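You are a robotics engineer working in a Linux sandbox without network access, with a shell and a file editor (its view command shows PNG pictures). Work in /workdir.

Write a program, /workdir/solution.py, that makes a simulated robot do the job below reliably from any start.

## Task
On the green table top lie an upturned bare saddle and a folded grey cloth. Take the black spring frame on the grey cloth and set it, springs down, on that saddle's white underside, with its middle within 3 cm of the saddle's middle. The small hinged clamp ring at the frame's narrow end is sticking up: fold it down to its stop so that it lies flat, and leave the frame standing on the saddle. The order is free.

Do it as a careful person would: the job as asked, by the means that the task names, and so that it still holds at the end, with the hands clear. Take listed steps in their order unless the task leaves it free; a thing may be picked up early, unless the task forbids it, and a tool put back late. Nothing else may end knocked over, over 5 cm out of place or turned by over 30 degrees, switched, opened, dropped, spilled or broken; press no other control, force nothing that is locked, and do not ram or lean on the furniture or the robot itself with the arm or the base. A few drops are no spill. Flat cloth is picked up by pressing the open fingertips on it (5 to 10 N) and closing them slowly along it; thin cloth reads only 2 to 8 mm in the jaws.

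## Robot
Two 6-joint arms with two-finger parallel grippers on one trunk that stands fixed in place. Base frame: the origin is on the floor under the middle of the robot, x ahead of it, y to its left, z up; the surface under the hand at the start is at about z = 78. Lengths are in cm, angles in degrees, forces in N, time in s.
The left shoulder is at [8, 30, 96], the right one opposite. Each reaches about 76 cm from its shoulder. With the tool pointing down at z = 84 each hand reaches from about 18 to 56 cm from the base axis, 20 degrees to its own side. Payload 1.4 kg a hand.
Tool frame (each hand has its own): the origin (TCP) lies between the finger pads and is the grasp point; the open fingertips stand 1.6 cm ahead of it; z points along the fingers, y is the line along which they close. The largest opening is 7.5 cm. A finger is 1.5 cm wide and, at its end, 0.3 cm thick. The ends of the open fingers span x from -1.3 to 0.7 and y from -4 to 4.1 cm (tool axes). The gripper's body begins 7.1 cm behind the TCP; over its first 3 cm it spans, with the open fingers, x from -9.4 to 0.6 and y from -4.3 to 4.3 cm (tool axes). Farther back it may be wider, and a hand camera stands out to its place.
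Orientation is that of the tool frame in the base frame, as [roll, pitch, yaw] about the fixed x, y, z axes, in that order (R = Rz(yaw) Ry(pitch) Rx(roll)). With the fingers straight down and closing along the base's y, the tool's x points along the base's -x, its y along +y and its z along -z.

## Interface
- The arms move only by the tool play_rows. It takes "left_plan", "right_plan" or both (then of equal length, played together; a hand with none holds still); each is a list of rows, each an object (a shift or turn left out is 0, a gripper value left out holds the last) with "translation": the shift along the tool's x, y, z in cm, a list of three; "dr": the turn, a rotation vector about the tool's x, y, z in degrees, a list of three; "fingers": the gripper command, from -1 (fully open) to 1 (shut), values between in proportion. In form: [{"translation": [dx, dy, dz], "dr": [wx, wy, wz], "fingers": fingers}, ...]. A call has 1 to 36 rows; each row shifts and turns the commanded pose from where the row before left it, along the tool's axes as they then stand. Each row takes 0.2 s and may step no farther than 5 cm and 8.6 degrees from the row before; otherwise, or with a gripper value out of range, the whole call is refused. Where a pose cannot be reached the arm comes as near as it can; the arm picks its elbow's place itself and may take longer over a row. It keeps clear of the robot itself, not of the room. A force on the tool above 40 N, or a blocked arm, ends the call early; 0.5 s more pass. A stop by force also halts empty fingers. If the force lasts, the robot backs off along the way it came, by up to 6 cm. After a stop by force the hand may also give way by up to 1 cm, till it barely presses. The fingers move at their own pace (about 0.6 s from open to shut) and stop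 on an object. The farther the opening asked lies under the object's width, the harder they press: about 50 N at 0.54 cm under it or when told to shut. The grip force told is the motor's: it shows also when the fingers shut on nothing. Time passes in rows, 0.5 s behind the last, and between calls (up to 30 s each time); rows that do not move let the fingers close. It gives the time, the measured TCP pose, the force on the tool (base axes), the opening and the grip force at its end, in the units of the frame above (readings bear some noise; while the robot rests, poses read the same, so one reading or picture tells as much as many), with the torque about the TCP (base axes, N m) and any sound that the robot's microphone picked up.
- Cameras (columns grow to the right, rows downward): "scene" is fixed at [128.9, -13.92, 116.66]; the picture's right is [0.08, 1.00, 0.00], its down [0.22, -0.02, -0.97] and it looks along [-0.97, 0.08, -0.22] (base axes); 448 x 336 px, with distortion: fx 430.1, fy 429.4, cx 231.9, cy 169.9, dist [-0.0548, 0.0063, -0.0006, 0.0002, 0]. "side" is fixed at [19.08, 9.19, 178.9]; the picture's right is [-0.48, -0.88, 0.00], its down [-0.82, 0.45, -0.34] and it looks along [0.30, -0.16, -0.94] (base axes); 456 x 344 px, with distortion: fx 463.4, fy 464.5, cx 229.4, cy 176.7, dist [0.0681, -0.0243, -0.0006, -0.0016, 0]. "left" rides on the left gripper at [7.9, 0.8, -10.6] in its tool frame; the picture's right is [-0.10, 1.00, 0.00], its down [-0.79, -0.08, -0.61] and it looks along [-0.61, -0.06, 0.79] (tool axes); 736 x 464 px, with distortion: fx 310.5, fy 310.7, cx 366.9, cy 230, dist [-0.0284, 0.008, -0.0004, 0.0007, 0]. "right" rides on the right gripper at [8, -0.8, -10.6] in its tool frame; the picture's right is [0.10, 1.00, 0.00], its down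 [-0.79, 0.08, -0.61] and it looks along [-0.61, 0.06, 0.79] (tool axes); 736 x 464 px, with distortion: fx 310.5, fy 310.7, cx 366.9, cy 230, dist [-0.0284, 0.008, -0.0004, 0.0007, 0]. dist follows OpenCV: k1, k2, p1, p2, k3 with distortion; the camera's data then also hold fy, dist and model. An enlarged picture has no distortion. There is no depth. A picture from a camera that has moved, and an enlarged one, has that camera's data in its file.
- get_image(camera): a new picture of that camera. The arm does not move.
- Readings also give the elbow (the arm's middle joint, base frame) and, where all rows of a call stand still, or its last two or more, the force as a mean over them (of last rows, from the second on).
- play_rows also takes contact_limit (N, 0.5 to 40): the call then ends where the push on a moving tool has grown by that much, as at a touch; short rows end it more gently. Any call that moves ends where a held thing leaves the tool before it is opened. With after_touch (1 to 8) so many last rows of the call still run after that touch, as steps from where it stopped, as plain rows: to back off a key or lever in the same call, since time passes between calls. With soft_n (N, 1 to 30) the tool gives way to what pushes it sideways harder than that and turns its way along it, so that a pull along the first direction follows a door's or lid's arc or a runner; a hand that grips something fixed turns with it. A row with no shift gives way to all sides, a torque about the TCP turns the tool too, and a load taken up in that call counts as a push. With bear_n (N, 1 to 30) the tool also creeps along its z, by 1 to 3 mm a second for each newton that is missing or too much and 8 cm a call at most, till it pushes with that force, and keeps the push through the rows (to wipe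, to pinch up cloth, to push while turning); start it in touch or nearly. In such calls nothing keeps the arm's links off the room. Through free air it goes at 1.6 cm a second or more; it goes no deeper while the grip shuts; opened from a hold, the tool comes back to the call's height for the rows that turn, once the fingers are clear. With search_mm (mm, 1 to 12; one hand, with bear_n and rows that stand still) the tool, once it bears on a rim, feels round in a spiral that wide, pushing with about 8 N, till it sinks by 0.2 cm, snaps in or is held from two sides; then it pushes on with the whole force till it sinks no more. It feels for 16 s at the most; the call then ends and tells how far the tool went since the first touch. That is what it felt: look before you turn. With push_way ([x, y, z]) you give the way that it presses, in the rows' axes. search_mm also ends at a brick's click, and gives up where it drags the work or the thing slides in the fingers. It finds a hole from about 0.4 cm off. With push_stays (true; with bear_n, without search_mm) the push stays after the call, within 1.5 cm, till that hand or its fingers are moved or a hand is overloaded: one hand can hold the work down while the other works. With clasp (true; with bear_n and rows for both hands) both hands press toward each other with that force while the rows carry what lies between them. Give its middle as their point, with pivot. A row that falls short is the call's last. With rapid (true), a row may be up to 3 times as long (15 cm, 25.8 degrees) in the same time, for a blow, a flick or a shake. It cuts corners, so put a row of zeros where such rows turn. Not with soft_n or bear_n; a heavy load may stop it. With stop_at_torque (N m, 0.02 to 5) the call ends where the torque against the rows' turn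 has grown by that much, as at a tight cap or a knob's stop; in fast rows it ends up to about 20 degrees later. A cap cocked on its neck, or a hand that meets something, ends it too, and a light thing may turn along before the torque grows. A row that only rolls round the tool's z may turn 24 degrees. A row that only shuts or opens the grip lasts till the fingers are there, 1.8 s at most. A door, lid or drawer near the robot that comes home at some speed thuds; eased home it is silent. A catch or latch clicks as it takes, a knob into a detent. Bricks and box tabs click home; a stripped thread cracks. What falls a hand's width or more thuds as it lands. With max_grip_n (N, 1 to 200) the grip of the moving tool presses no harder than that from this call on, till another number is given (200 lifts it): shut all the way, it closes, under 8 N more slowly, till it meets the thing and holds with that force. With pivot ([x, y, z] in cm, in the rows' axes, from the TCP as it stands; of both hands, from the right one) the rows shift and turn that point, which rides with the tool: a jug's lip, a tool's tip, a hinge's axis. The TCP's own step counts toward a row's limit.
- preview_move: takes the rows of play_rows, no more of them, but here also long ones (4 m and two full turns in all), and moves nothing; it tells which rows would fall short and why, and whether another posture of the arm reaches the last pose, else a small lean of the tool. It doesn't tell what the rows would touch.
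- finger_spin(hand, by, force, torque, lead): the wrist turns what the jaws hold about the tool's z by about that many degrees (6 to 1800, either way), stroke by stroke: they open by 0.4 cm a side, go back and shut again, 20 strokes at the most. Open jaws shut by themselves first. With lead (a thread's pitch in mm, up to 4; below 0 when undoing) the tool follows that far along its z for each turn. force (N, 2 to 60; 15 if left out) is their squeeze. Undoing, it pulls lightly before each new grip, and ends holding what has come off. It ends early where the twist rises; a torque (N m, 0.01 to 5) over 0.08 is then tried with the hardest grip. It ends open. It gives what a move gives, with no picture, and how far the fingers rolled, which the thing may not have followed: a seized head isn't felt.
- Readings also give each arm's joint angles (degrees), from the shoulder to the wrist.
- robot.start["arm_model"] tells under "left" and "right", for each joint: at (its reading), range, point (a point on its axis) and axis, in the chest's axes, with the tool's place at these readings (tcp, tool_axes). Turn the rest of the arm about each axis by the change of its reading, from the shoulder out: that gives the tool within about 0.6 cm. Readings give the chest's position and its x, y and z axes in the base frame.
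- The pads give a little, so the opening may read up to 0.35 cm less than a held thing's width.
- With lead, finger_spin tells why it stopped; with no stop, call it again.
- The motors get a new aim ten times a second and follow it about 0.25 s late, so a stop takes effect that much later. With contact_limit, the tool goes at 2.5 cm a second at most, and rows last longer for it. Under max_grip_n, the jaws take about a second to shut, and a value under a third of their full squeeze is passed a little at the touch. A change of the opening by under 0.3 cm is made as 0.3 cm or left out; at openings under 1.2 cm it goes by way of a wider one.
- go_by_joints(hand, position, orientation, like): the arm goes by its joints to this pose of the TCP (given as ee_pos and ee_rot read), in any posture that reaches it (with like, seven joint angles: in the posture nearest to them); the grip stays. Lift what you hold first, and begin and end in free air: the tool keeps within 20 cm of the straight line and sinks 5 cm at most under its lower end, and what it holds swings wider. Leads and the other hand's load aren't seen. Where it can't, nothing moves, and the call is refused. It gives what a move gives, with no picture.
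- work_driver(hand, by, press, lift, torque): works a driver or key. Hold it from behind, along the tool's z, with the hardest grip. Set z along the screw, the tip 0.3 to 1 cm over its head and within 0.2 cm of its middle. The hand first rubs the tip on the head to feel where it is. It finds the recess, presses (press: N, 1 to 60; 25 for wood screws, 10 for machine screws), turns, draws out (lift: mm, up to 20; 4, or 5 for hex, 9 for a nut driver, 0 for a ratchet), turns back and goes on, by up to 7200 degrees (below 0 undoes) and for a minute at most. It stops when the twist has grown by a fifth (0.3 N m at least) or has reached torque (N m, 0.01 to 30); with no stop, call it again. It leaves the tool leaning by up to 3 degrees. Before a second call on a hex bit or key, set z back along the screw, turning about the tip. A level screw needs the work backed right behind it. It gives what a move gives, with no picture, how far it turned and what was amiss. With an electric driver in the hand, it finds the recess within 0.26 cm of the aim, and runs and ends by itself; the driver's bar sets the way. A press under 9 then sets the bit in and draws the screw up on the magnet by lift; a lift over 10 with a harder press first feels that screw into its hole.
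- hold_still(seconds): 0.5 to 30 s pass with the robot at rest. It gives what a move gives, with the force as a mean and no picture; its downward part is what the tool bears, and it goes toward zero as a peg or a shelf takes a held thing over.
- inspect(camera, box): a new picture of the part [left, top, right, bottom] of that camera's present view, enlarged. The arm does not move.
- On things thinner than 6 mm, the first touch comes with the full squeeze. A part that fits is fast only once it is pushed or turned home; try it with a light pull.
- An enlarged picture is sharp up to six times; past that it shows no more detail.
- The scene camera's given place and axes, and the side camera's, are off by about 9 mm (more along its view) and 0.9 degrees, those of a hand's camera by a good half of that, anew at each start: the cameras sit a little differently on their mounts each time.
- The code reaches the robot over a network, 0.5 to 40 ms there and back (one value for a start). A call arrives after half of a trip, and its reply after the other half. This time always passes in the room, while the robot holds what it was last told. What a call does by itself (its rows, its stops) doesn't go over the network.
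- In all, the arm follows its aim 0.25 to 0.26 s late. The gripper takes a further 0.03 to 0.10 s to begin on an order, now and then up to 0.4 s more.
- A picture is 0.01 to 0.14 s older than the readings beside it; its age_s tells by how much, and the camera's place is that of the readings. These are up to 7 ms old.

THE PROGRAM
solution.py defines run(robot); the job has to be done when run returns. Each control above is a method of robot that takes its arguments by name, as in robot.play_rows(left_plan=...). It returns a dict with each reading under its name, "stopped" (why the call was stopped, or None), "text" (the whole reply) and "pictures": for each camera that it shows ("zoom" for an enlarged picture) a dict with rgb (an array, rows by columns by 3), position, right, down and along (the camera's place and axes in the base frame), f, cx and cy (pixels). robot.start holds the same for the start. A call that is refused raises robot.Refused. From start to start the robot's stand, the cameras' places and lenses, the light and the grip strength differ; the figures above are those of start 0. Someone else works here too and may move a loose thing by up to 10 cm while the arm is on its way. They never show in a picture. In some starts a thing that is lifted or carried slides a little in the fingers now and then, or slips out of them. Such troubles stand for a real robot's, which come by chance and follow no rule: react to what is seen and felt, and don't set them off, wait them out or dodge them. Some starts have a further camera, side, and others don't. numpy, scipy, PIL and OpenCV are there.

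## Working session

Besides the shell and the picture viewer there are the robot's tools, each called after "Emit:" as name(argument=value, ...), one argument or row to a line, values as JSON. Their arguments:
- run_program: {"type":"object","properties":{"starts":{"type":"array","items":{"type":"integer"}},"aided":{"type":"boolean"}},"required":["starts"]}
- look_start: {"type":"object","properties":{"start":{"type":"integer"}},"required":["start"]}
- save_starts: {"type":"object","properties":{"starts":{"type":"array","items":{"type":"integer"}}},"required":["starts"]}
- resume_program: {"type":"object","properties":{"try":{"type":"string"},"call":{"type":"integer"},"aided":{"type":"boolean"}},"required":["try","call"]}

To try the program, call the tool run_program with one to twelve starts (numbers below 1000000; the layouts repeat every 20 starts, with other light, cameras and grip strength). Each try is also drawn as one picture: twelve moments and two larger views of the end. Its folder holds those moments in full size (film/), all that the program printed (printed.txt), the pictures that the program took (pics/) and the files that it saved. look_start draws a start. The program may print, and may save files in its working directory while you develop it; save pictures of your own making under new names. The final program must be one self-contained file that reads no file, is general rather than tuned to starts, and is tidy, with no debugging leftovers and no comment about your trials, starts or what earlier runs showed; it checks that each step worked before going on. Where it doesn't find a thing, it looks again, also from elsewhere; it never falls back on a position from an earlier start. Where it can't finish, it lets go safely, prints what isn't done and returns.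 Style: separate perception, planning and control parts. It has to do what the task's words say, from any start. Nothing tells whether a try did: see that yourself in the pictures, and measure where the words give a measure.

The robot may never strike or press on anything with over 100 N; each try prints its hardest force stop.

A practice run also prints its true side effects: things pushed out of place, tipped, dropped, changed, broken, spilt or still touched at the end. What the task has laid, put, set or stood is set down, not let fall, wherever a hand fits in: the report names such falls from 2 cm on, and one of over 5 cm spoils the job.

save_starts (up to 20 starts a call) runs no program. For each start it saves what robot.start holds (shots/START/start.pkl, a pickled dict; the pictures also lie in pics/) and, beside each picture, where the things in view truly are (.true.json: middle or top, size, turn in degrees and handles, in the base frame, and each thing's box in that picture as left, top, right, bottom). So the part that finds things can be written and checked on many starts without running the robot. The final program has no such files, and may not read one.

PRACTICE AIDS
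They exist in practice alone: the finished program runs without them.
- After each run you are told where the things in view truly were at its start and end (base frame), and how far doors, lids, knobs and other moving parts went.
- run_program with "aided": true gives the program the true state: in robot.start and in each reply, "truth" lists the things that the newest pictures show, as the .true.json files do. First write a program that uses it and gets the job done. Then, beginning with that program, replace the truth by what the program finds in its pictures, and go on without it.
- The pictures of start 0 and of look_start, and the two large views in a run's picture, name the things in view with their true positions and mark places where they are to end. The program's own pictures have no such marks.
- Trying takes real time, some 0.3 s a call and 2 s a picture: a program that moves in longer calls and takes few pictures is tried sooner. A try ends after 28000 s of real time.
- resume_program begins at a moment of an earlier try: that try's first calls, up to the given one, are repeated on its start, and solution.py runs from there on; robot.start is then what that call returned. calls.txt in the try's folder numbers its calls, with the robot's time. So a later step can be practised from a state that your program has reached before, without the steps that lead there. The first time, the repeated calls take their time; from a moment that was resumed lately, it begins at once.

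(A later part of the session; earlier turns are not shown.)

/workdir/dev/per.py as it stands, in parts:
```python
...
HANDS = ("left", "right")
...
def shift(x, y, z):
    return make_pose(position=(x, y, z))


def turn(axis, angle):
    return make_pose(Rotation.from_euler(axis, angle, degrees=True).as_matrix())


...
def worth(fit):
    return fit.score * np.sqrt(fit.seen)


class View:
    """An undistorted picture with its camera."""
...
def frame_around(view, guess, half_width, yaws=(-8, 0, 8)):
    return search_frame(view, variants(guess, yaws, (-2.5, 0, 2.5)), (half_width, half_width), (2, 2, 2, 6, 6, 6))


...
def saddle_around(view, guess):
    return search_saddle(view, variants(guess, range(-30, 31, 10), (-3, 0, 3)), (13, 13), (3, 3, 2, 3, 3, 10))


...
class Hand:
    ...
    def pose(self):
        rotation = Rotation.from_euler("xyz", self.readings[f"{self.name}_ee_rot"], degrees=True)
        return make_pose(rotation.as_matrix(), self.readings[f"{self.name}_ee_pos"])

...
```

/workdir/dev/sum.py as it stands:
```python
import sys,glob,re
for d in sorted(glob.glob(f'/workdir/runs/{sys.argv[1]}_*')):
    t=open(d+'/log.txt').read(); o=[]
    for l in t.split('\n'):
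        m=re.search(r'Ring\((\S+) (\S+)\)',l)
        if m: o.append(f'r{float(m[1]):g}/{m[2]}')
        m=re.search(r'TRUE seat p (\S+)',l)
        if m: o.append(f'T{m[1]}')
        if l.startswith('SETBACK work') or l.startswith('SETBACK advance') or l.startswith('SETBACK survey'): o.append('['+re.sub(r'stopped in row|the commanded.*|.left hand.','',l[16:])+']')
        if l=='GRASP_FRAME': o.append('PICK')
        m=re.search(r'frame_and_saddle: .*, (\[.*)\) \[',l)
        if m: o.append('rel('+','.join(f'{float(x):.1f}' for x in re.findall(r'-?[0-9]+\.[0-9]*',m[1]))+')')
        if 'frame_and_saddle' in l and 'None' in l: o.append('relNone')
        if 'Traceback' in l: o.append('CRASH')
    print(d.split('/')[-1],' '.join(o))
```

```bash
cd /workdir && sed -i "s/l=='GRASP_FRAME'/l=='PICK_UP'/" dev/sum.py && python3 dev/sum.py 014; cat > dev/carry.sh <<'E'
cut -c1-${3:-140} runs/$1/log.txt | sed -n '/^PICK_UP/,$p' | grep -v "${2:-around}\|^COMPARE\|FIND_HOLD\|inspect side\|camera_mount\|^PARK\|WATCH\|^EXAMINE\|ring_angle" | awk '/trail/{gsub(/ +/," "); printf "%s",$0; next}{printf "\n%s",$0}' | sed 's/  */ /g'
E
sh dev/carry.sh 014_start26 | head -120
```

```text
014_start10 T80.0 r81/1.8 r81/2.4 T19.2 r18/1.7 T-0.0 r0/2.3 PICK r0/2.7 [ 11 : the held thing left the tool; ] r-4.5/1.6 PICK r-3/1.1 [ 8 : the held thing left the tool; ] r-3/1.1 PICK r-4.5/1.7 rel(-15.9,29.3,4.7,28.5,5.8) rel(0.8,-1.7,5.3,-27.6,3.2) rel(-0.8,-0.9,3.2,-27.2,1.9) r-3/2.5 rel(-0.8,0.0,-0.0,-27.1,0.6)
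014_start14 T80.0 r81/1.4 r81/0.7 T25.9 r27/2.1 T-0.0 r0/2.9 PICK r0/2.7 [ 9 : the held thing left the tool; ] r0/2.6 PICK r0/2.7 rel(-10.6,28.9,3.2,20.8,1.0) rel(1.6,0.5,4.6,-26.8,7.3) rel(-0.9,0.2,3.2,-27.5,6.2) rel(-0.2,-0.6,4.5,-26.7,0.3) r-1.5/2.8 rel(-0.7,-0.3,0.2,-26.7,0.1)
014_start16 T80.0 r81/1.2 r81/1.1 T16.9 r15/2.6 T-0.0 r0/2.6 PICK r-1.5/2.4 rel(-9.9,29.3,2.7,19.5,2.1) rel(0.9,-1.3,5.0,-26.6,6.7) rel(-0.8,-0.8,2.9,-27.7,3.3) r-3/2.6 rel(-1.0,-0.1,-0.3,-26.3,0.4)
014_start18 T80.0 r81/1.3 r81/2.7 T33.2 r33/1.6 T-0.0 r0/2.3 PICK r0/3.0 rel(-9.4,30.0,3.5,17.5,1.3) rel(-1.4,-0.2,5.5,-26.9,1.8) rel(-0.6,-0.5,4.9,-27.0,0.3) r-1.5/1.8 rel(0.1,-0.3,-0.1,-27.2,1.0)
014_start19 T80.0 r81/2.3 r78/1.3 T22.7 r24/1.3 T-0.0 r0/2.6 PICK r1.5/2.4 rel(-9.4,28.1,2.7,20.1,2.0) rel(1.2,0.2,5.4,-26.5,1.0) rel(-0.5,-0.5,3.0,-27.2,2.2) [ 6 : the arm was blocked; ] r-3/2.9 PICK r-1.5/2.3 rel(-1.1,-0.6,4.0,-26.3,1.5) rel(-0.7,-0.6,4.7,-26.8,0.5) r-3/2.3 rel(-0.1,-0.4,-0.1,-28.6,0.6)
014_start25 T80.0 r81/1.7 r81/2.5 T28.1 r30/1.6 T-0.0 r0/2.8 PICK r0/2.5 rel(-9.9,29.7,3.1,17.7,1.9) rel(-1.8,0.2,3.5,-25.6,1.6) rel(2.5,-0.1,6.8,-29.0,2.1) rel(-0.1,0.2,3.1,-26.6,2.2) r-3/2.5 rel(-0.9,-0.0,-0.1,-25.9,0.8)
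014_start26 T80.0 r81/2.7 r81/1.7 T27.7 r24/2.1 T0.0 r0/3.1 PICK r0/3.2 rel(-11.9,29.9,2.8,18.8,1.7) rel(-0.4,-0.1,4.4,-29.4,3.2) r-1.5/2.2 rel(2.6,-0.4,0.1,-22.2,0.6) PICK r-1.5/1.7 rel(-0.1,-0.1,3.1,-25.0,1.0) rel(3.0,-0.4,6.0,-24.7,1.5) rel(-3.9,0.7,2.0,-29.8,0.6) rel(-1.8,-0.3,4.3,-26.7,1.1) rel(5.5,0.6,6.3,-19.6,3.8) rel(-5.3,0.4,2.3,-33.8,2.3) [the spring frame couldn't be brought over the saddle] r-1.5/2.2 PICK r0/2.7 rel(0.2,-0.2,2.2,-25.5,1.7) rel(-0.1,-0.1,3.6,-26.3,1.4) r-1.5/1.5 rel(1.1,-0.2,0.0,-24.4,1.0)
014_start27 T80.0 r81/2.0 r81/2.1 T33.1 r33/1.2 T-0.0 r0/2.4 PICK r0/2.4 rel(-10.0,29.6,3.4,18.8,0.6) rel(1.0,0.5,5.4,-27.5,4.2) rel(-0.7,-0.6,3.3,-27.5,2.2) r-3/2.7 rel(-0.4,-0.1,-0.1,-27.4,1.4)

PICK_UP
 #27 t=35.0 l 3 rows -> [43.09, 12.19, 96.5] w=7.49 trail [-0.43 -0.06 0.21 0.15 0.24 0.07]
 #28 get_image left
APPROACH
 #29 t=37.1 l 4 rows -> [43.23, 12.71, 92.72] w=7.49 trail [-0.02 0.08 0.28 0.25 -0.55 -0.34]
 #30 get_image left
 refind_frame: Fit(0.63 seen 0.99 [51.62 12.65 80.01] hd 2.7 lean 2.4) [0.4s]
 #31 t=38.7 l 3 rows -> [46.14, 12.9, 89.4] w=7.49 trail [ 0.24 -0.03 0.08 -0.09 -0.37 -0.26]
 #32 t=40.2 l 5 rows -> [49.18, 12.92, 86.96] w=7.49 trail [ 0.45 -0.11 0.12 -0.19 -0.36 -0.24]
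 #33 t=41.6 l 1 rows -> [49.23, 12.96, 86.94] w=5.12 
 #34 t=44.4 l 11 rows -> [49.31, 12.9, 97.39] w=5.12 trail [ 1.41 -0.53 3.85 -3.12 -6.41 0.28]
LINE_UP
 #35 inspect scene TRUE spring ([51.4, 13.1, 94.6], -89.0, 1)
 frame_and_saddle: ([ 52.82 -18.82 85.8 ] hd -17.9 lean 0.0, [-11.89 29.85 2.84] hd 18.8 lean 1.7) [0.8s]
BRING_OVER
 #37 t=48.9 l 16 rows -> [51.85, -17.31, 99.56] w=5.1 trail [ 0.81 -1.16 3.81 -4.73 -4.85 -0.48]
 #38 t=50.9 l 7 rows -> [51.45, -17.75, 99.47] w=5.1 trail [ 0.73 -1.23 3.87 -5.36 -4.48 -0.34]
 #39 t=53.0 r 8 rows -> [37.28, -34.79, 109.38] w=7.5 trail [ 0.12 -0.01 0.04 0.11 0.11 0.33]
 #40 get_image right TRUE spring ([53.0, -19.0, 96.1], -135.0, 4)
 #41 inspect scene
 frame_and_saddle: ([ 52.55 -18.69 85.8 ] hd -16.2 lean 0.0, [-0.42 -0.11 4.39] hd -29.4 lean 3.2) [2.9s]
SET_DOWN
 #43 t=58.3 l 8 rows -> [51.13, -17.53, 94.7] w=5.1 trail [ 0.91 -1.11 5.67 -6.35 -5.94 0.31]
 #44 t=59.6 l 4 rows -> [51.34, -17.49, 94.84] w=5.1 trail [ 0.88 -1.03 5.84 -6.63 -6.33 0.35]
LEAVE_FRAME
 #45 t=62.7 l 13 rows -> [51.06, -17.13, 93.48] w=5.1 trail [ 0.28 -0.36 0.36 -0.72 -0.83 -0.07]
 #46 t=64.4 l 6 rows -> [51.13, -17.28, 93.21] w=5.1 trail [-0.07 0.15 -0.73 0.8 0.53 -0.09]
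 #47 t=65.8 l 4 rows -> [51.22, -17.32, 93.2] w=5.1 trail [-0.09 0.04 -0.99 0.31 0.52 -0.09]
 #48 t=67.1 l 1 rows -> [51.22, -17.32, 93.19] w=7.5 
 #49 t=69.0 l 7 rows -> [47.98, -14.11, 99.8] w=7.5 trail [-0.45 0.17 0.39 -0.04 0.03 0.21]
ADVANCE
LEAVE_FRAME
 plan_fold: (right, ) [0.0s]
 #50 t=72.8 l 16 rows -> [34.77, 37.68, 98.08] w=7.5 trail [ 0.23 0.32 -0.08 0.2 0.4 -0.16]
 #51 t=75.9 r 13 rows -> [44.93, -12.28, 102.83] w=7.5 trail [ 0.23 0.15 -0.25 -0.27 -0.16 0.03]
 #52 get_image right TRUE spring ([52.9, -18.7, 90.1], -132.0, 0)
CHECK_SEAT
 #53 t=80.0 r 13 rows -> [37.0, -34.69, 109.37] w=7.5 trail [ 0.03 -0.02 0.13 0.02 -0.13 0.34]
 #54 get_image right
 #55 inspect scene
 frame_and_saddle: ([ 49.95 -16.72 85.8 ] hd -20.6 lean 0.0, [ 2.57 -0.39 0.05] hd -22.2 lean 0.6) [1.8s]
 plan_carry: left tilt 58 place hd -48 [0.0s]
CARRY_TO_SADDLE
PICK_UP
 #57 t=84.1 r 8 rows -> [34.93, -38.1, 98.41] w=7.5 trail [ 0.07 0.1 -0.41 -0. 0.4 -0.3 ]
 #58 t=87.7 l 15 rows -> [44.58, -12.48, 100.42] w=7.5 trail [-0.25 -0.18 -0.52 0.77 0.27 -0.41]
 #59 get_image left
APPROACH
 #60 t=89.6 l 3 rows -> [46.89, -13.25, 98.53] w=7.5 trail [-0. 0.22 0.53 -0.39 -0.45 0.55]
 #61 get_image left
 refind_frame: Fit(0.56 seen 0.98 [ 52.95 -18.95 86.18] hd -40.4 lean 3.5) [0.5s]
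 #62 t=91.3 l 3 rows -> [48.93, -14.89, 95.87] w=7.5 trail [ 0.37 -0.01 -0.02 -0.6 0.15 0.28]
 #63 t=92.8 l 5 rows -> [51.62, -17.19, 93.65] w=7.5 trail [ 0.26 0.01 -0.51 0.32 0.93 0.08]
 #64 t=93.5 l 1 rows -> [51.62, -17.27, 93.37] w=7.5 trail [ 0.17 0.11 -0.63 0.26 0.77 -0.11]
 #65 t=95.2 l 1 rows -> [51.59, -17.3, 93.33] w=5.09 
 #66 t=97.5 l 9 rows -> [51.62, -17.36, 97.94] w=5.09 trail [ 1.08 -1.09 3.89 -4.79 -4.67 0. ]
LINE_UP
 #67 inspect scene TRUE spring ([53.0, -18.6, 94.5], -133.0, 1)
 frame_and_saddle: ([ 51.89 -18.46 85.8 ] hd -18.4 lean 0.0, [-0.06 -0.05 3.13] hd -25.0 lean 1.0) [1.8s]
BRING_OVER
 #69 t=101.8 l 10 rows -> [51.51, -17.48, 99.39] w=5.09 trail [ 0.8 -1. 4.3 -5.16 -5.13 -0.52]
 #70 t=104.0 r 8 rows -> [36.33, -34.35, 109.18] w=7.5 trail [ 0.05 -0.13 0.32 0.09 -0.2 0.24]
 #71 get_image right TRUE spring ([52.8, -18.8, 95.9], -134.0, 1)
 #72 inspect scene
 frame_and_saddle: ([ 50.7 -17.99 85.8 ] hd -18.1 lean 0.0, [ 2.96 -0.4 6.04] hd -24.7 lean 1.5) [2.9s]
BRING_OVER
 #74 t=109.5 l 11 rows -> [48.61, -15.81, 97.2] w=5.09 trail [ 0.71 -1.2 5.39 -6.18 -5.88 -0.48]
 #75 get_image right TRUE spring ([50.0, -17.1, 93.7], -137.0, 1)
 #76 inspect scene
 frame_and_saddle: ([ 52.03 -18.5 85.8 ] hd -17.6 lean 0.0, [-3.91 0.71 2.02] hd -29.8 lean 0.6) [2.6s]
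BRING_OVER
 #78 t=115.1 l 12 rows -> [51.45, -18.08, 101.55] w=5.09 trail [ 0.89 -0.85 4.02 -5.08 -4.83 0.64]
 #79 t=117.0 l 7 rows -> [51.59, -17.83, 100.88] w=5.09 trail [ 0.9 -0.81 3.58 -4.67 -4.45 0.4 ]
 #80 t=118.6 l 5 rows -> [51.58, -17.77, 100.12] w=5.09 trail [ 0.95 -0.79 3.78 -4.81 -4.47 0.45]
 #81 get_image right TRUE spring ([52.8, -19.2, 96.7], -134.0, 0)
 #82 inspect scene
 frame_and_saddle: ([ 51.89 -18.45 85.8 ] hd -19.2 lean 0.0, [-1.84 -0.28 4.29] hd -26.7 lean 1.1) [2.0s]
BRING_OVER
 #84 t=122.9 l 9 rows -> [53.25, -18.12, 100.72] w=5.09 trail [ 0.86 -0.71 3.87 -5.18 -4.69 -0.05]
 #85 get_image right TRUE spring ([54.5, -19.6, 97.2], -134.0, 1)
 #86 inspect scene TRUE spring ([54.4, -19.6, 97.1], -134.0, 1)
 frame_and_saddle: ([ 51.96 -18.48 85.8 ] hd -19.2 lean 0.0, [5.53 0.56 6.27] hd -19.6 lean 3.8) [2.7s]
BRING_OVER
 #88 t=128.3 l 11 rows -> [47.47, -15.71, 97.72] w=5.09 trail [ 0.6 -1.23 5.3 -6.14 -6.01 -0.85]
 #89 get_image right TRUE spring ([48.8, -17.1, 94.3], -140.0, 2)
 #90 inspect scene
 frame_and_saddle: ([ 52.02 -18.5 85.8 ] hd -17.8 lean 0.0, [-5.35 0.42 2.31] hd -33.8 lean 2.3) [2.0s]
SETBACK line_up the spring frame couldn't be brought over the saddle
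 #92 t=132.5 r 8 rows -> [34.86, -38.01, 98.32] w=7.5 trail [ 0.14 0.01 -0.32 -0. 0.7 -0.2 ]
BRING_OVER
 #93 t=135.2 l 11 rows -> [51.09, -17.67, 99.55] w=5.09 trail [ 1.1 -0.86 4.08 -5.27 -4.89 0.39]
 #94 t=137.2 l 7 rows -> [51.4, -17.45, 99.06] w=5.09 trail [ 1.19 -0.78 3.59 -4.91 -4.41 0.86]
 #95 t=138.9 l 6 rows -> [51.55, -17.25, 98.53] w=5.09 trail [ 1.19 -0.86 3.54 -4.98 -4.48 0.76]
SET_DOWN
 #96 t=141.2 l 9 rows -> [51.45, -17.2, 94.76] w=5.09 trail [ 1.33 -0.96 3.61 -5.12 -4.99 0.53]
 #97 t=142.9 l 6 rows -> [51.67, -17.32, 93.55] w=5.09 trail [ 1.25 -0.94 3.39 -4.83 -5.07 0.27]
LEAVE_FRAME
 #98 t=145.4 l 10 rows -> [51.7, -17.49, 93.33] w=5.09 trail [-0.03 0.17 -0.78 0.18 0.73 0.17]
 #99 t=146.4 l 1 rows -> [51.7, -17.5, 93.32] w=7.49 
 #100 t=148.3 l 7 rows -> [48.36, -14.25, 99.73] w=7.49 trail [-0.34 0.14 0.59 -0.35 -0.24 0.14]
SETBACK carry_to_saddle the spring frame couldn't be brought over the saddle
SETBACK advance the spring frame couldn't be brought over the saddle
WITHDRAW
 #101 t=152.0 l 16 rows -> [34.86, 37.67, 98.05] w=7.49 trail [ 0.14 0.33 -0.05 0.49 0.4 -0.21]
ADVANCE
LEAVE_FRAME
SURVEY
LOCATE
 #102 get_image scene TRUE spring ([53.1, -18.7, 90.1], -133.0, 0)
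 #103 get_image side
 saddle_anywhere: Fit(0.76 seen 1.00 [ 49.5 -17.64 86.81] hd -16.3 lean 2.5) [0.7s]
 saddle_anywhere: Fit(0.85 seen 1.00 [ 49.92 -16.57 85.98] hd -20.5 lean 0.9) [0.8s]
LOCATE
 #104 get_image scene
 #105 get_image side
 frame_anywhere: Fit(0.68 seen 1.00 [ 50.53 -18.14 86.28] hd -42.7 lean 1.9) [2.4s]
 frame_anywhere: Fit(0.80 seen 1.00 [ 52.16 -17.7 86.24] hd -42.7 lean 0.8) [3.1s]
 plan_fold: (right, ) [0.0s]
 #106 t=161.4 r 9 rows -> [43.77, -10.22, 101.92] w=7.5 trail [ 0.22 0.07 -0.18 -0.49 -0.09 -0.34]
```

```bash
cd /workdir && sh dev/carry.sh 014_start19 | head -50; grep -n -B12 -A3 "blocked" runs/014_start19/log.txt | cut -c1-150 | head -40
```

```text
PICK_UP
 #27 t=35.7 l 3 rows -> [46.59, 11.32, 98.4] w=7.49 trail [-0.3 -0.14 0.35 0.17 -0.3 0.12]
 #28 get_image left
APPROACH
 #29 t=38.1 l 6 rows -> [48.48, 11.61, 94.27] w=7.49 trail [-0.21 0.02 -0.15 0.72 0.04 0.21]
 #30 get_image left
 refind_frame: Fit(0.57 seen 0.98 [56.48 10.86 82.27] hd 0.9 lean 6.9) [0.5s]
 #31 t=39.8 l 2 rows -> [50.22, 11.82, 91.01] w=7.49 trail [ 0.27 -0.11 -0.08 -0.06 -0.26 -0.1 ]
 #32 t=41.3 l 5 rows -> [53.77, 11.51, 89.03] w=7.49 trail [ 0.34 -0.09 -0.02 -0.14 -0.29 -0.28]
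 #33 t=42.7 l 1 rows -> [53.84, 11.6, 89.08] w=5.13 
 #34 t=45.7 l 12 rows -> [54.22, 11.39, 98.72] w=5.13 trail [ 1.11 -0.36 4.66 -2.94 -7.22 0.37]
LINE_UP
 #35 inspect scene TRUE spring ([57.0, 12.1, 93.6], -89.0, 2)
 frame_and_saddle: ([ 55.36 -17.36 85.8 ] hd -16.7 lean 0.0, [-9.41 28.07 2.69] hd 20.1 lean 2.0) [1.3s]
BRING_OVER
 #37 t=50.5 l 15 rows -> [54.45, -17.02, 101.56] w=5.09 trail [ 0.7 -0.98 4.12 -4.71 -5.16 -0.39]
 #38 t=52.4 l 7 rows -> [54.17, -17.44, 101.15] w=5.09 trail [ 0.65 -1.05 4.1 -5.26 -4.97 -0.36]
 #39 t=54.5 r 8 rows -> [40.51, -32.95, 109.38] w=7.49 trail [ 0.11 -0.12 0.05 0.55 0.21 0.14]
 #40 get_image right TRUE spring ([57.1, -17.8, 95.6], -135.0, 1)
 #41 inspect scene
 frame_and_saddle: ([ 54.82 -17.27 85.8 ] hd -17.8 lean 0.0, [1.2 0.2 5.44] hd -26.5 lean 1.0) [2.3s]
BRING_OVER
 #43 t=59.6 l 9 rows -> [52.57, -17.63, 98.84] w=5.09 trail [ 0.55 -0.84 5.94 -6.17 -6.61 0.04]
 #44 get_image right TRUE spring ([55.4, -17.9, 93.1], -136.0, 3)
 #45 inspect scene
 frame_and_saddle: ([ 54.87 -17.26 85.8 ] hd -17.6 lean 0.0, [-0.53 -0.45 3. ] hd -27.2 lean 2.2) [2.1s]
SET_DOWN
 #47 t=63.4 l 6 rows -> [52.36, -17.25, 97.01] w=5.09 trail [ 0.66 -0.99 6.2 -6.3 -7.04 0.02]
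 #48 t=65.7 l 6 rows -> [52.02, -16.93, 95.38] w=5.09 stopped in row 6 (left hand): the arm was blocked; the commanded pose is now the mea
SETBACK set_down stopped in row 6 (left hand): the arm was blocked; the commanded pose is now the measured one
SETBACK carry_to_saddle stopped in row 6 (left hand): the arm was blocked; the commanded pose is now the measured one
SETBACK advance stopped in row 6 (left hand): the arm was blocked; the commanded pose is now the measured one
WITHDRAW
 #49 t=67.8 r 8 rows -> [34.97, -37.83, 98.4] w=7.49 trail [ 0.03 -0.17 -0.4 0.29 0.8 -0.35]
LEAVE_FRAME
 #50 t=70.3 l 10 rows -> [51.97, -16.93, 95.18] w=5.09 trail [ 0.05 0. -0.8 0.87 0.58 -0.16]
 #51 t=71.2 l 1 rows -> [51.66, -16.6, 94.27] w=7.49 
 #52 t=73.1 l 7 rows -> [47.94, -12.65, 99.33] w=7.49 trail [ 0.38 -0.23 1.94 -2.5 -2.47 -0.13]
 #53 go_by_joints TRUE spring ([54.8, -17.2, 90.1], -137.0, 0)
 #54 t=77.4 l 15 rows -> [34.81, 37.87, 97.96] w=7.49 trail [0.19 0.13 0.04 0.3 0.4 0.05]
ADVANCE
LEAVE_FRAME
SURVEY
LOCATE
 #55 get_image scene
 #56 get_image side
 saddle_anywhere: Fit(0.86 seen 1.00 [ 55.2 -17.33 85.6 ] hd -17.7 lean 0.8) [0.7s]
 saddle_anywhere: Fit(0.80 seen 1.00 [ 56.37 -17.15 87.21] hd -21.3 lean 1.7) [0.7s]
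LOCATE
130-   #45 inspect scene
131-   #46 inspect side
132-  saddle_around: Fit(0.88 seen 1.00 [ 54.87 -17.26  85.45] hd -17.6 lean 1.2) [0.2s]
133-  frame_around: Fit(0.54 seen 1.00 [ 52.37 -17.42  87.58] hd -45.3 lean 1.8) [0.4s]
134-  saddle_around: Fit(0.64 seen 1.00 [ 56.53 -16.78  87.84] hd -21.0 lean 1.0) [0.3s]
135-  frame_around: Fit(0.44 seen 1.00 [ 55.7  -17.69  89.62] hd -46.7 lean 3.0) [0.4s]
136-  saddle_around: Fit(0.83 seen 1.00 [ 55.16 -16.81  86.04] hd -17.0 lean 1.5) [0.3s]
137-  frame_around: Fit(0.56 seen 1.00 [ 55.07 -16.65  88.69] hd -44.1 lean 3.6) [0.4s]
138-  frame_and_saddle: ([ 54.87 -17.26  85.8 ] hd -17.6 lean 0.0, [-0.53 -0.45  3.  ] hd -27.2 lean 2.2) [2.1s]
139-SET_DOWN
140-   #47 t=63.4 l 6 rows -> [52.36, -17.25, 97.01] w=5.09   
141-        trail [ 0.66 -0.99  6.2  -6.3  -7.04  0.02]
142:   #48 t=65.7 l 6 rows -> [52.02, -16.93, 95.38] w=5.09 stopped in row 6 (left hand): the arm was blocked; the commanded pose is now the measured 
143:SETBACK set_down stopped in row 6 (left hand): the arm was blocked; the commanded pose is now the measured one
144:SETBACK carry_to_saddle stopped in row 6 (left hand): the arm was blocked; the commanded pose is now the measured one
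145:SETBACK advance stopped in row 6 (left hand): the arm was blocked; the commanded pose is now the measured one
146-WITHDRAW
147-PARK
148-   #49 t=67.8 r 8 rows -> [34.97, -37.83, 98.4] w=7.49   
```

```bash
cd /workdir && sh dev/carry.sh 014_start26 "zzz" | sed -n '/#39 /,/SETBACK/p' | grep "around\|TRUE\|frame_and" | head -70
```

```text
 #40 get_image right TRUE spring ([53.0, -19.0, 96.1], -135.0, 4)
 saddle_around: Fit(0.78 seen 1.00 [ 52.55 -18.69 88.59] hd -16.2 lean 1.2) [0.3s]
 frame_around: Fit(0.57 seen 1.00 [ 52.11 -18.77 92.98] hd -45.6 lean 4.4) [0.4s]
 saddle_around: Fit(0.52 seen 1.00 [ 49.87 -16.63 86.02] hd -22.1 lean 1.3) [0.3s]
 frame_around: Fit(0.33 seen 1.00 [ 52.07 -17.97 91.53] hd -44.9 lean 5.1) [0.3s]
 frame_around: Fit(0.18 seen 1.00 [ 52.28 -18.99 86.81] hd -49.8 lean 11.1) [0.5s]
 frame_around: Fit(0.15 seen 1.00 [ 52.37 -18.46 92.2 ] hd -44.9 lean 14.4) [0.3s]
 saddle_around: Fit(0.66 seen 1.00 [ 48.37 -16.47 86.14] hd -22.2 lean 3.2) [0.3s]
 frame_around: Fit(0.57 seen 1.00 [ 52.47 -17.05 90.76] hd -46.3 lean 9.0) [0.4s]
 frame_and_saddle: ([ 52.55 -18.69 85.8 ] hd -16.2 lean 0.0, [-0.42 -0.11 4.39] hd -29.4 lean 3.2) [2.9s]
 #52 get_image right TRUE spring ([52.9, -18.7, 90.1], -132.0, 0)
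 frame_around: Fit(0.62 seen 0.96 [ 51.4 -19.81 84.45] hd -44.0 lean 5.3) [0.7s]
 saddle_around: Fit(0.71 seen 1.00 [ 50.31 -17.79 87.28] hd -18.1 lean 1.6) [0.3s]
 frame_around: Fit(0.70 seen 1.00 [ 52.3 -18.85 87.31] hd -42.5 lean 0.7) [0.4s]
 saddle_around: Fit(0.74 seen 1.00 [ 49.95 -16.72 85.59] hd -20.6 lean 0.9) [0.3s]
 frame_around: Fit(0.76 seen 1.00 [ 52.14 -18.12 85.08] hd -42.4 lean 0.8) [0.2s]
 saddle_around: Fit(0.61 seen 1.00 [ 48.35 -16.41 86.15] hd -22.9 lean 2.4) [0.2s]
 frame_around: Fit(0.78 seen 1.00 [ 51.86 -16.61 84.85] hd -43.5 lean 5.3) [0.4s]
 frame_and_saddle: ([ 49.95 -16.72 85.8 ] hd -20.6 lean 0.0, [ 2.57 -0.39 0.05] hd -22.2 lean 0.6) [1.8s]
 frame_around: Fit(0.65 seen 0.99 [ 52.76 -18.78 86.07] hd -40.3 lean 2.6) [0.5s]
 #67 inspect scene TRUE spring ([53.0, -18.6, 94.5], -133.0, 1)
 saddle_around: Fit(0.80 seen 1.00 [ 51.89 -18.46 88.27] hd -18.4 lean 0.8) [0.2s]
 frame_around: Fit(0.62 seen 1.00 [ 51.84 -18.52 91.39] hd -43.5 lean 1.5) [0.4s]
 saddle_around: Fit(0.53 seen 1.00 [ 50.03 -16.82 85.39] hd -20.1 lean 1.3) [0.2s]
 frame_around: Fit(0.34 seen 1.00 [ 52.19 -18.01 89.57] hd -43.0 lean 2.0) [0.4s]
 frame_around: Fit(0.16 seen 1.00 [ 51.51 -17.81 88.17] hd -43.4 lean 11.4) [0.3s]
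 frame_around: Fit(0.18 seen 1.00 [ 51.28 -18.11 91.64] hd -51.6 lean 14.1) [0.3s]
 frame_and_saddle: ([ 51.89 -18.46 85.8 ] hd -18.4 lean 0.0, [-0.06 -0.05 3.13] hd -25.0 lean 1.0) [1.8s]
 #71 get_image right TRUE spring ([52.8, -18.8, 95.9], -134.0, 1)
 saddle_around: Fit(0.84 seen 1.00 [ 50.7 -17.99 87.53] hd -18.1 lean 1.4) [0.3s]
 frame_around: Fit(0.57 seen 1.00 [ 52.09 -18.77 92.88] hd -45.1 lean 1.8) [0.4s]
 saddle_around: Fit(0.51 seen 1.00 [ 49.9 -16.65 85.86] hd -21.5 lean 0.8) [0.3s]
 frame_around: Fit(0.33 seen 1.00 [ 52.17 -18.22 90.89] hd -44.4 lean 1.6) [0.4s]
 frame_around: Fit(0.17 seen 1.00 [ 49.5 -17.12 91.9 ] hd -55.5 lean 23.5) [0.4s]
 frame_around: Fit(0.18 seen 1.00 [ 53.57 -20. 89.21] hd -46.4 lean 23.4) [0.4s]
 saddle_around: Fit(0.67 seen 1.00 [ 48.41 -16.29 85.92] hd -23.5 lean 2.5) [0.2s]
 frame_around: Fit(0.60 seen 1.00 [ 52.21 -17.06 90.65] hd -44.9 lean 6.2) [0.4s]
 frame_and_saddle: ([ 50.7 -17.99 85.8 ] hd -18.1 lean 0.0, [ 2.96 -0.4 6.04] hd -24.7 lean 1.5) [2.9s]
 #75 get_image right TRUE spring ([50.0, -17.1, 93.7], -137.0, 1)
 saddle_around: Fit(0.78 seen 1.00 [ 52.03 -18.5 88.32] hd -17.6 lean 1.1) [0.2s]
 frame_around: Fit(0.58 seen 1.00 [ 48.52 -16.68 90.38] hd -47.4 lean 1.5) [0.3s]
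 saddle_around: Fit(0.57 seen 1.00 [ 49.81 -16.49 86.26] hd -21.1 lean 1.2) [0.2s]
 frame_around: Fit(0.34 seen 1.00 [ 49.15 -16.26 89.18] hd -46.5 lean 1.8) [0.3s]
 frame_around: Fit(0.20 seen 1.00 [ 47.26 -15.56 90.24] hd -54.7 lean 17.6) [0.4s]
 frame_around: Fit(0.18 seen 1.00 [ 49.75 -17.14 90.14] hd -46.9 lean 17.7) [0.4s]
 saddle_around: Fit(0.64 seen 1.00 [ 48.78 -16.02 85.5 ] hd -23.8 lean 1.6) [0.3s]
 frame_around: Fit(0.63 seen 1.00 [ 49.26 -15.22 88.77] hd -48.1 lean 5.5) [0.5s]
 frame_and_saddle: ([ 52.03 -18.5 85.8 ] hd -17.6 lean 0.0, [-3.91 0.71 2.02] hd -29.8 lean 0.6) [2.6s]
 #81 get_image right TRUE spring ([52.8, -19.2, 96.7], -134.0, 0)
 saddle_around: Fit(0.84 seen 1.00 [ 51.89 -18.45 88.24] hd -19.2 lean 0.8) [0.2s]
 frame_around: Fit(0.53 seen 1.00 [ 50.09 -18.17 92.55] hd -45.9 lean 1.7) [0.2s]
 saddle_around: Fit(0.50 seen 1.00 [ 49.87 -16.64 85.93] hd -22.4 lean 1.3) [0.2s]
 frame_around: Fit(0.32 seen 1.00 [ 52.26 -18.78 91.46] hd -44.1 lean 0.8) [0.2s]
 frame_around: Fit(0.15 seen 1.00 [ 51.88 -17.73 92.76] hd -38.5 lean 11.9) [0.3s]
 frame_around: Fit(0.17 seen 1.00 [ 52.54 -18.83 93.41] hd -42.1 lean 22.2) [0.3s]
 saddle_around: Fit(0.70 seen 1.00 [ 48.46 -16.33 85.95] hd -22.6 lean 2.8) [0.2s]
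 frame_around: Fit(0.61 seen 1.00 [ 52.33 -17.52 91.37] hd -45.0 lean 5.5) [0.4s]
 frame_and_saddle: ([ 51.89 -18.45 85.8 ] hd -19.2 lean 0.0, [-1.84 -0.28 4.29] hd -26.7 lean 1.1) [2.0s]
 #85 get_image right TRUE spring ([54.5, -19.6, 97.2], -134.0, 1)
 #86 inspect scene TRUE spring ([54.4, -19.6, 97.1], -134.0, 1)
 saddle_around: Fit(0.81 seen 1.00 [ 51.96 -18.48 88.29] hd -19.2 lean 0.7) [0.2s]
 frame_around: Fit(0.54 seen 1.00 [ 51.83 -18.8 93.19] hd -45.3 lean 1.3) [0.3s]
 saddle_around: Fit(0.51 seen 1.00 [ 49.93 -16.68 85.89] hd -21.5 lean 1.0) [0.2s]
 frame_around: Fit(0.30 seen 1.00 [ 53.8 -19.31 92.03] hd -44.2 lean 2.4) [0.4s]
 frame_around: Fit(0.16 seen 1.00 [ 50.99 -17.56 94.72] hd -52.0 lean 22.8) [0.4s]
 frame_around: Fit(0.18 seen 1.00 [ 53.08 -19.2 94.76] hd -49.8 lean 14.7) [0.4s]
 saddle_around: Fit(0.68 seen 1.00 [ 48.54 -16.05 85.73] hd -25.2 lean 2.4) [0.3s]
 frame_around: Fit(0.66 seen 1.00 [ 53.93 -18.1 91.8 ] hd -44.8 lean 5.8) [0.5s]
 frame_and_saddle: ([ 51.96 -18.48 85.8 ] hd -19.2 lean 0.0, [5.53 0.56 6.27] hd -19.6 lean 3.8) [2.7s]
 #89 get_image right TRUE spring ([48.8, -17.1, 94.3], -140.0, 2)
```

```bash
cd /workdir && ls runs/014_start26/pics | sed -n 10,30p; python3 - <<'E'
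import pickle,numpy as np,cv2
L=pickle.load(open('runs/014_start26/log.pkl','rb'))
ims=[]
for i in (40,41,42):
    p=list(L[i][2]['pictures'].values())[0]; im=np.asarray(p['rgb']); print(im.shape); ims.append(cv2.resize(im,(640,int(640*im.shape[0]/im.shape[1]))))
h=max(i.shape[0] for i in ims)
cv2.imwrite('v.png',np.hstack([np.pad(i,((0,h-i.shape[0]),(0,0),(0,0))) for i in ims])[...,::-1])
E
```

```text
001_scene.png
002_side.json
002_side.png
003_scene.json
003_scene.png
004_side.json
004_side.png
010_left.json
010_left.png
015_left.json
015_left.png
021_left.json
021_left.png
028_left.json
028_left.png
033_left.json
033_left.png
035_left.json
035_left.png
042_zoom.json
042_zoom.png
(464, 736, 3)
(333, 448, 3)
(347, 456, 3)
```

View /workdir/v.png

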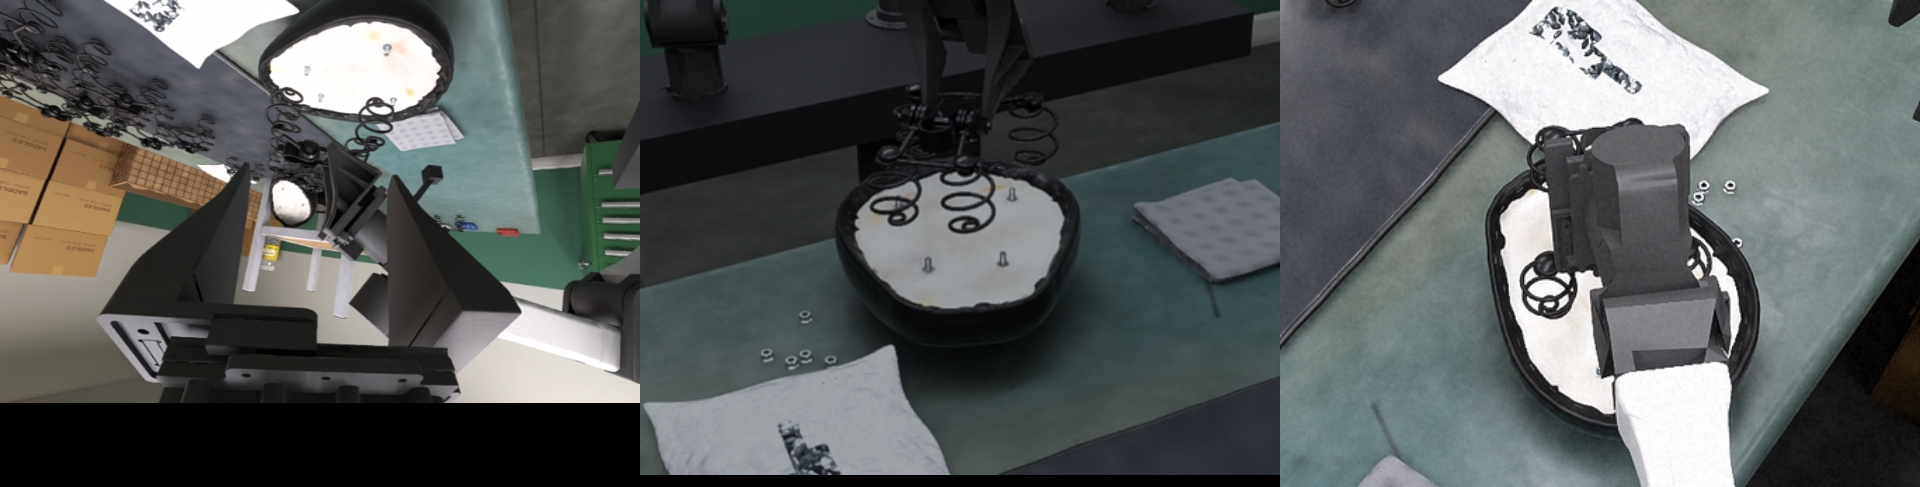

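```bash
cd /workdir && cat > dev/t21.py <<'E'
import sys,pickle,glob; sys.path.insert(0,'dev')
from per import *
out=[]
def things(r):
    th=r['truth']; th=th['things'] if isinstance(th,dict) else th
    return {t['name']:t for t in th if t['centre'][0]<78 and abs(t['centre'][1])<45}
for d in sorted(glob.glob('runs/01[14]_*')):
    L=pickle.load(open(d+'/log.pkl','rb'))
    for i,(n,kw,r) in enumerate(L):
        if n=='inspect' and kw['camera']=='scene':
            pics={'scene':r['pictures']['zoom']}
            if L[i+1][0]=='inspect': pics['side']=L[i+1][2]['pictures']['zoom']
            rr=[r,L[i+1][2]]
            js=[i-1] if '014' in d else [i+2,i+3]
            for j in js:
                if j<len(L) and L[j][0]=='get_image' and L[j][1]['camera'] in HANDS:
                    pics['hand']=L[j][2]['pictures'][L[j][1]['camera']]; break
            th={}
            for x in rr[::-1]: th.update(things(x))
            if 'spring frame' not in th or 'bicycle saddle' not in th: continue
            f,s=th['spring frame'],th['bicycle saddle']
            F=shift(*f['centre'])@turn('z',f['yaw']+90)@shift(0,0,-4.3); S=shift(*s['centre'][:2],85.8)@turn('z',s['yaw']+90)
            rec=dict(d=d,i=i,F=F,S=S,tilt=f['tilt'],v={})
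            for k,p in pics.items():
                v=View(p); sf=saddle_around(v,S); ff=frame_around(v,F,7)
                rec['v'][k]=(sf.pose,worth(sf),ff.pose,worth(ff),v.pose[:3,3])
            out.append(rec)
    print(d,len(out),flush=True)
pickle.dump(out,open('dev/fus.pkl','wb'))
E
time python3 dev/t21.py | tail -1
```

```text
runs/014_start27 97
real	4m30.716s
user	3m57.688s
sys	0m5.246s
```

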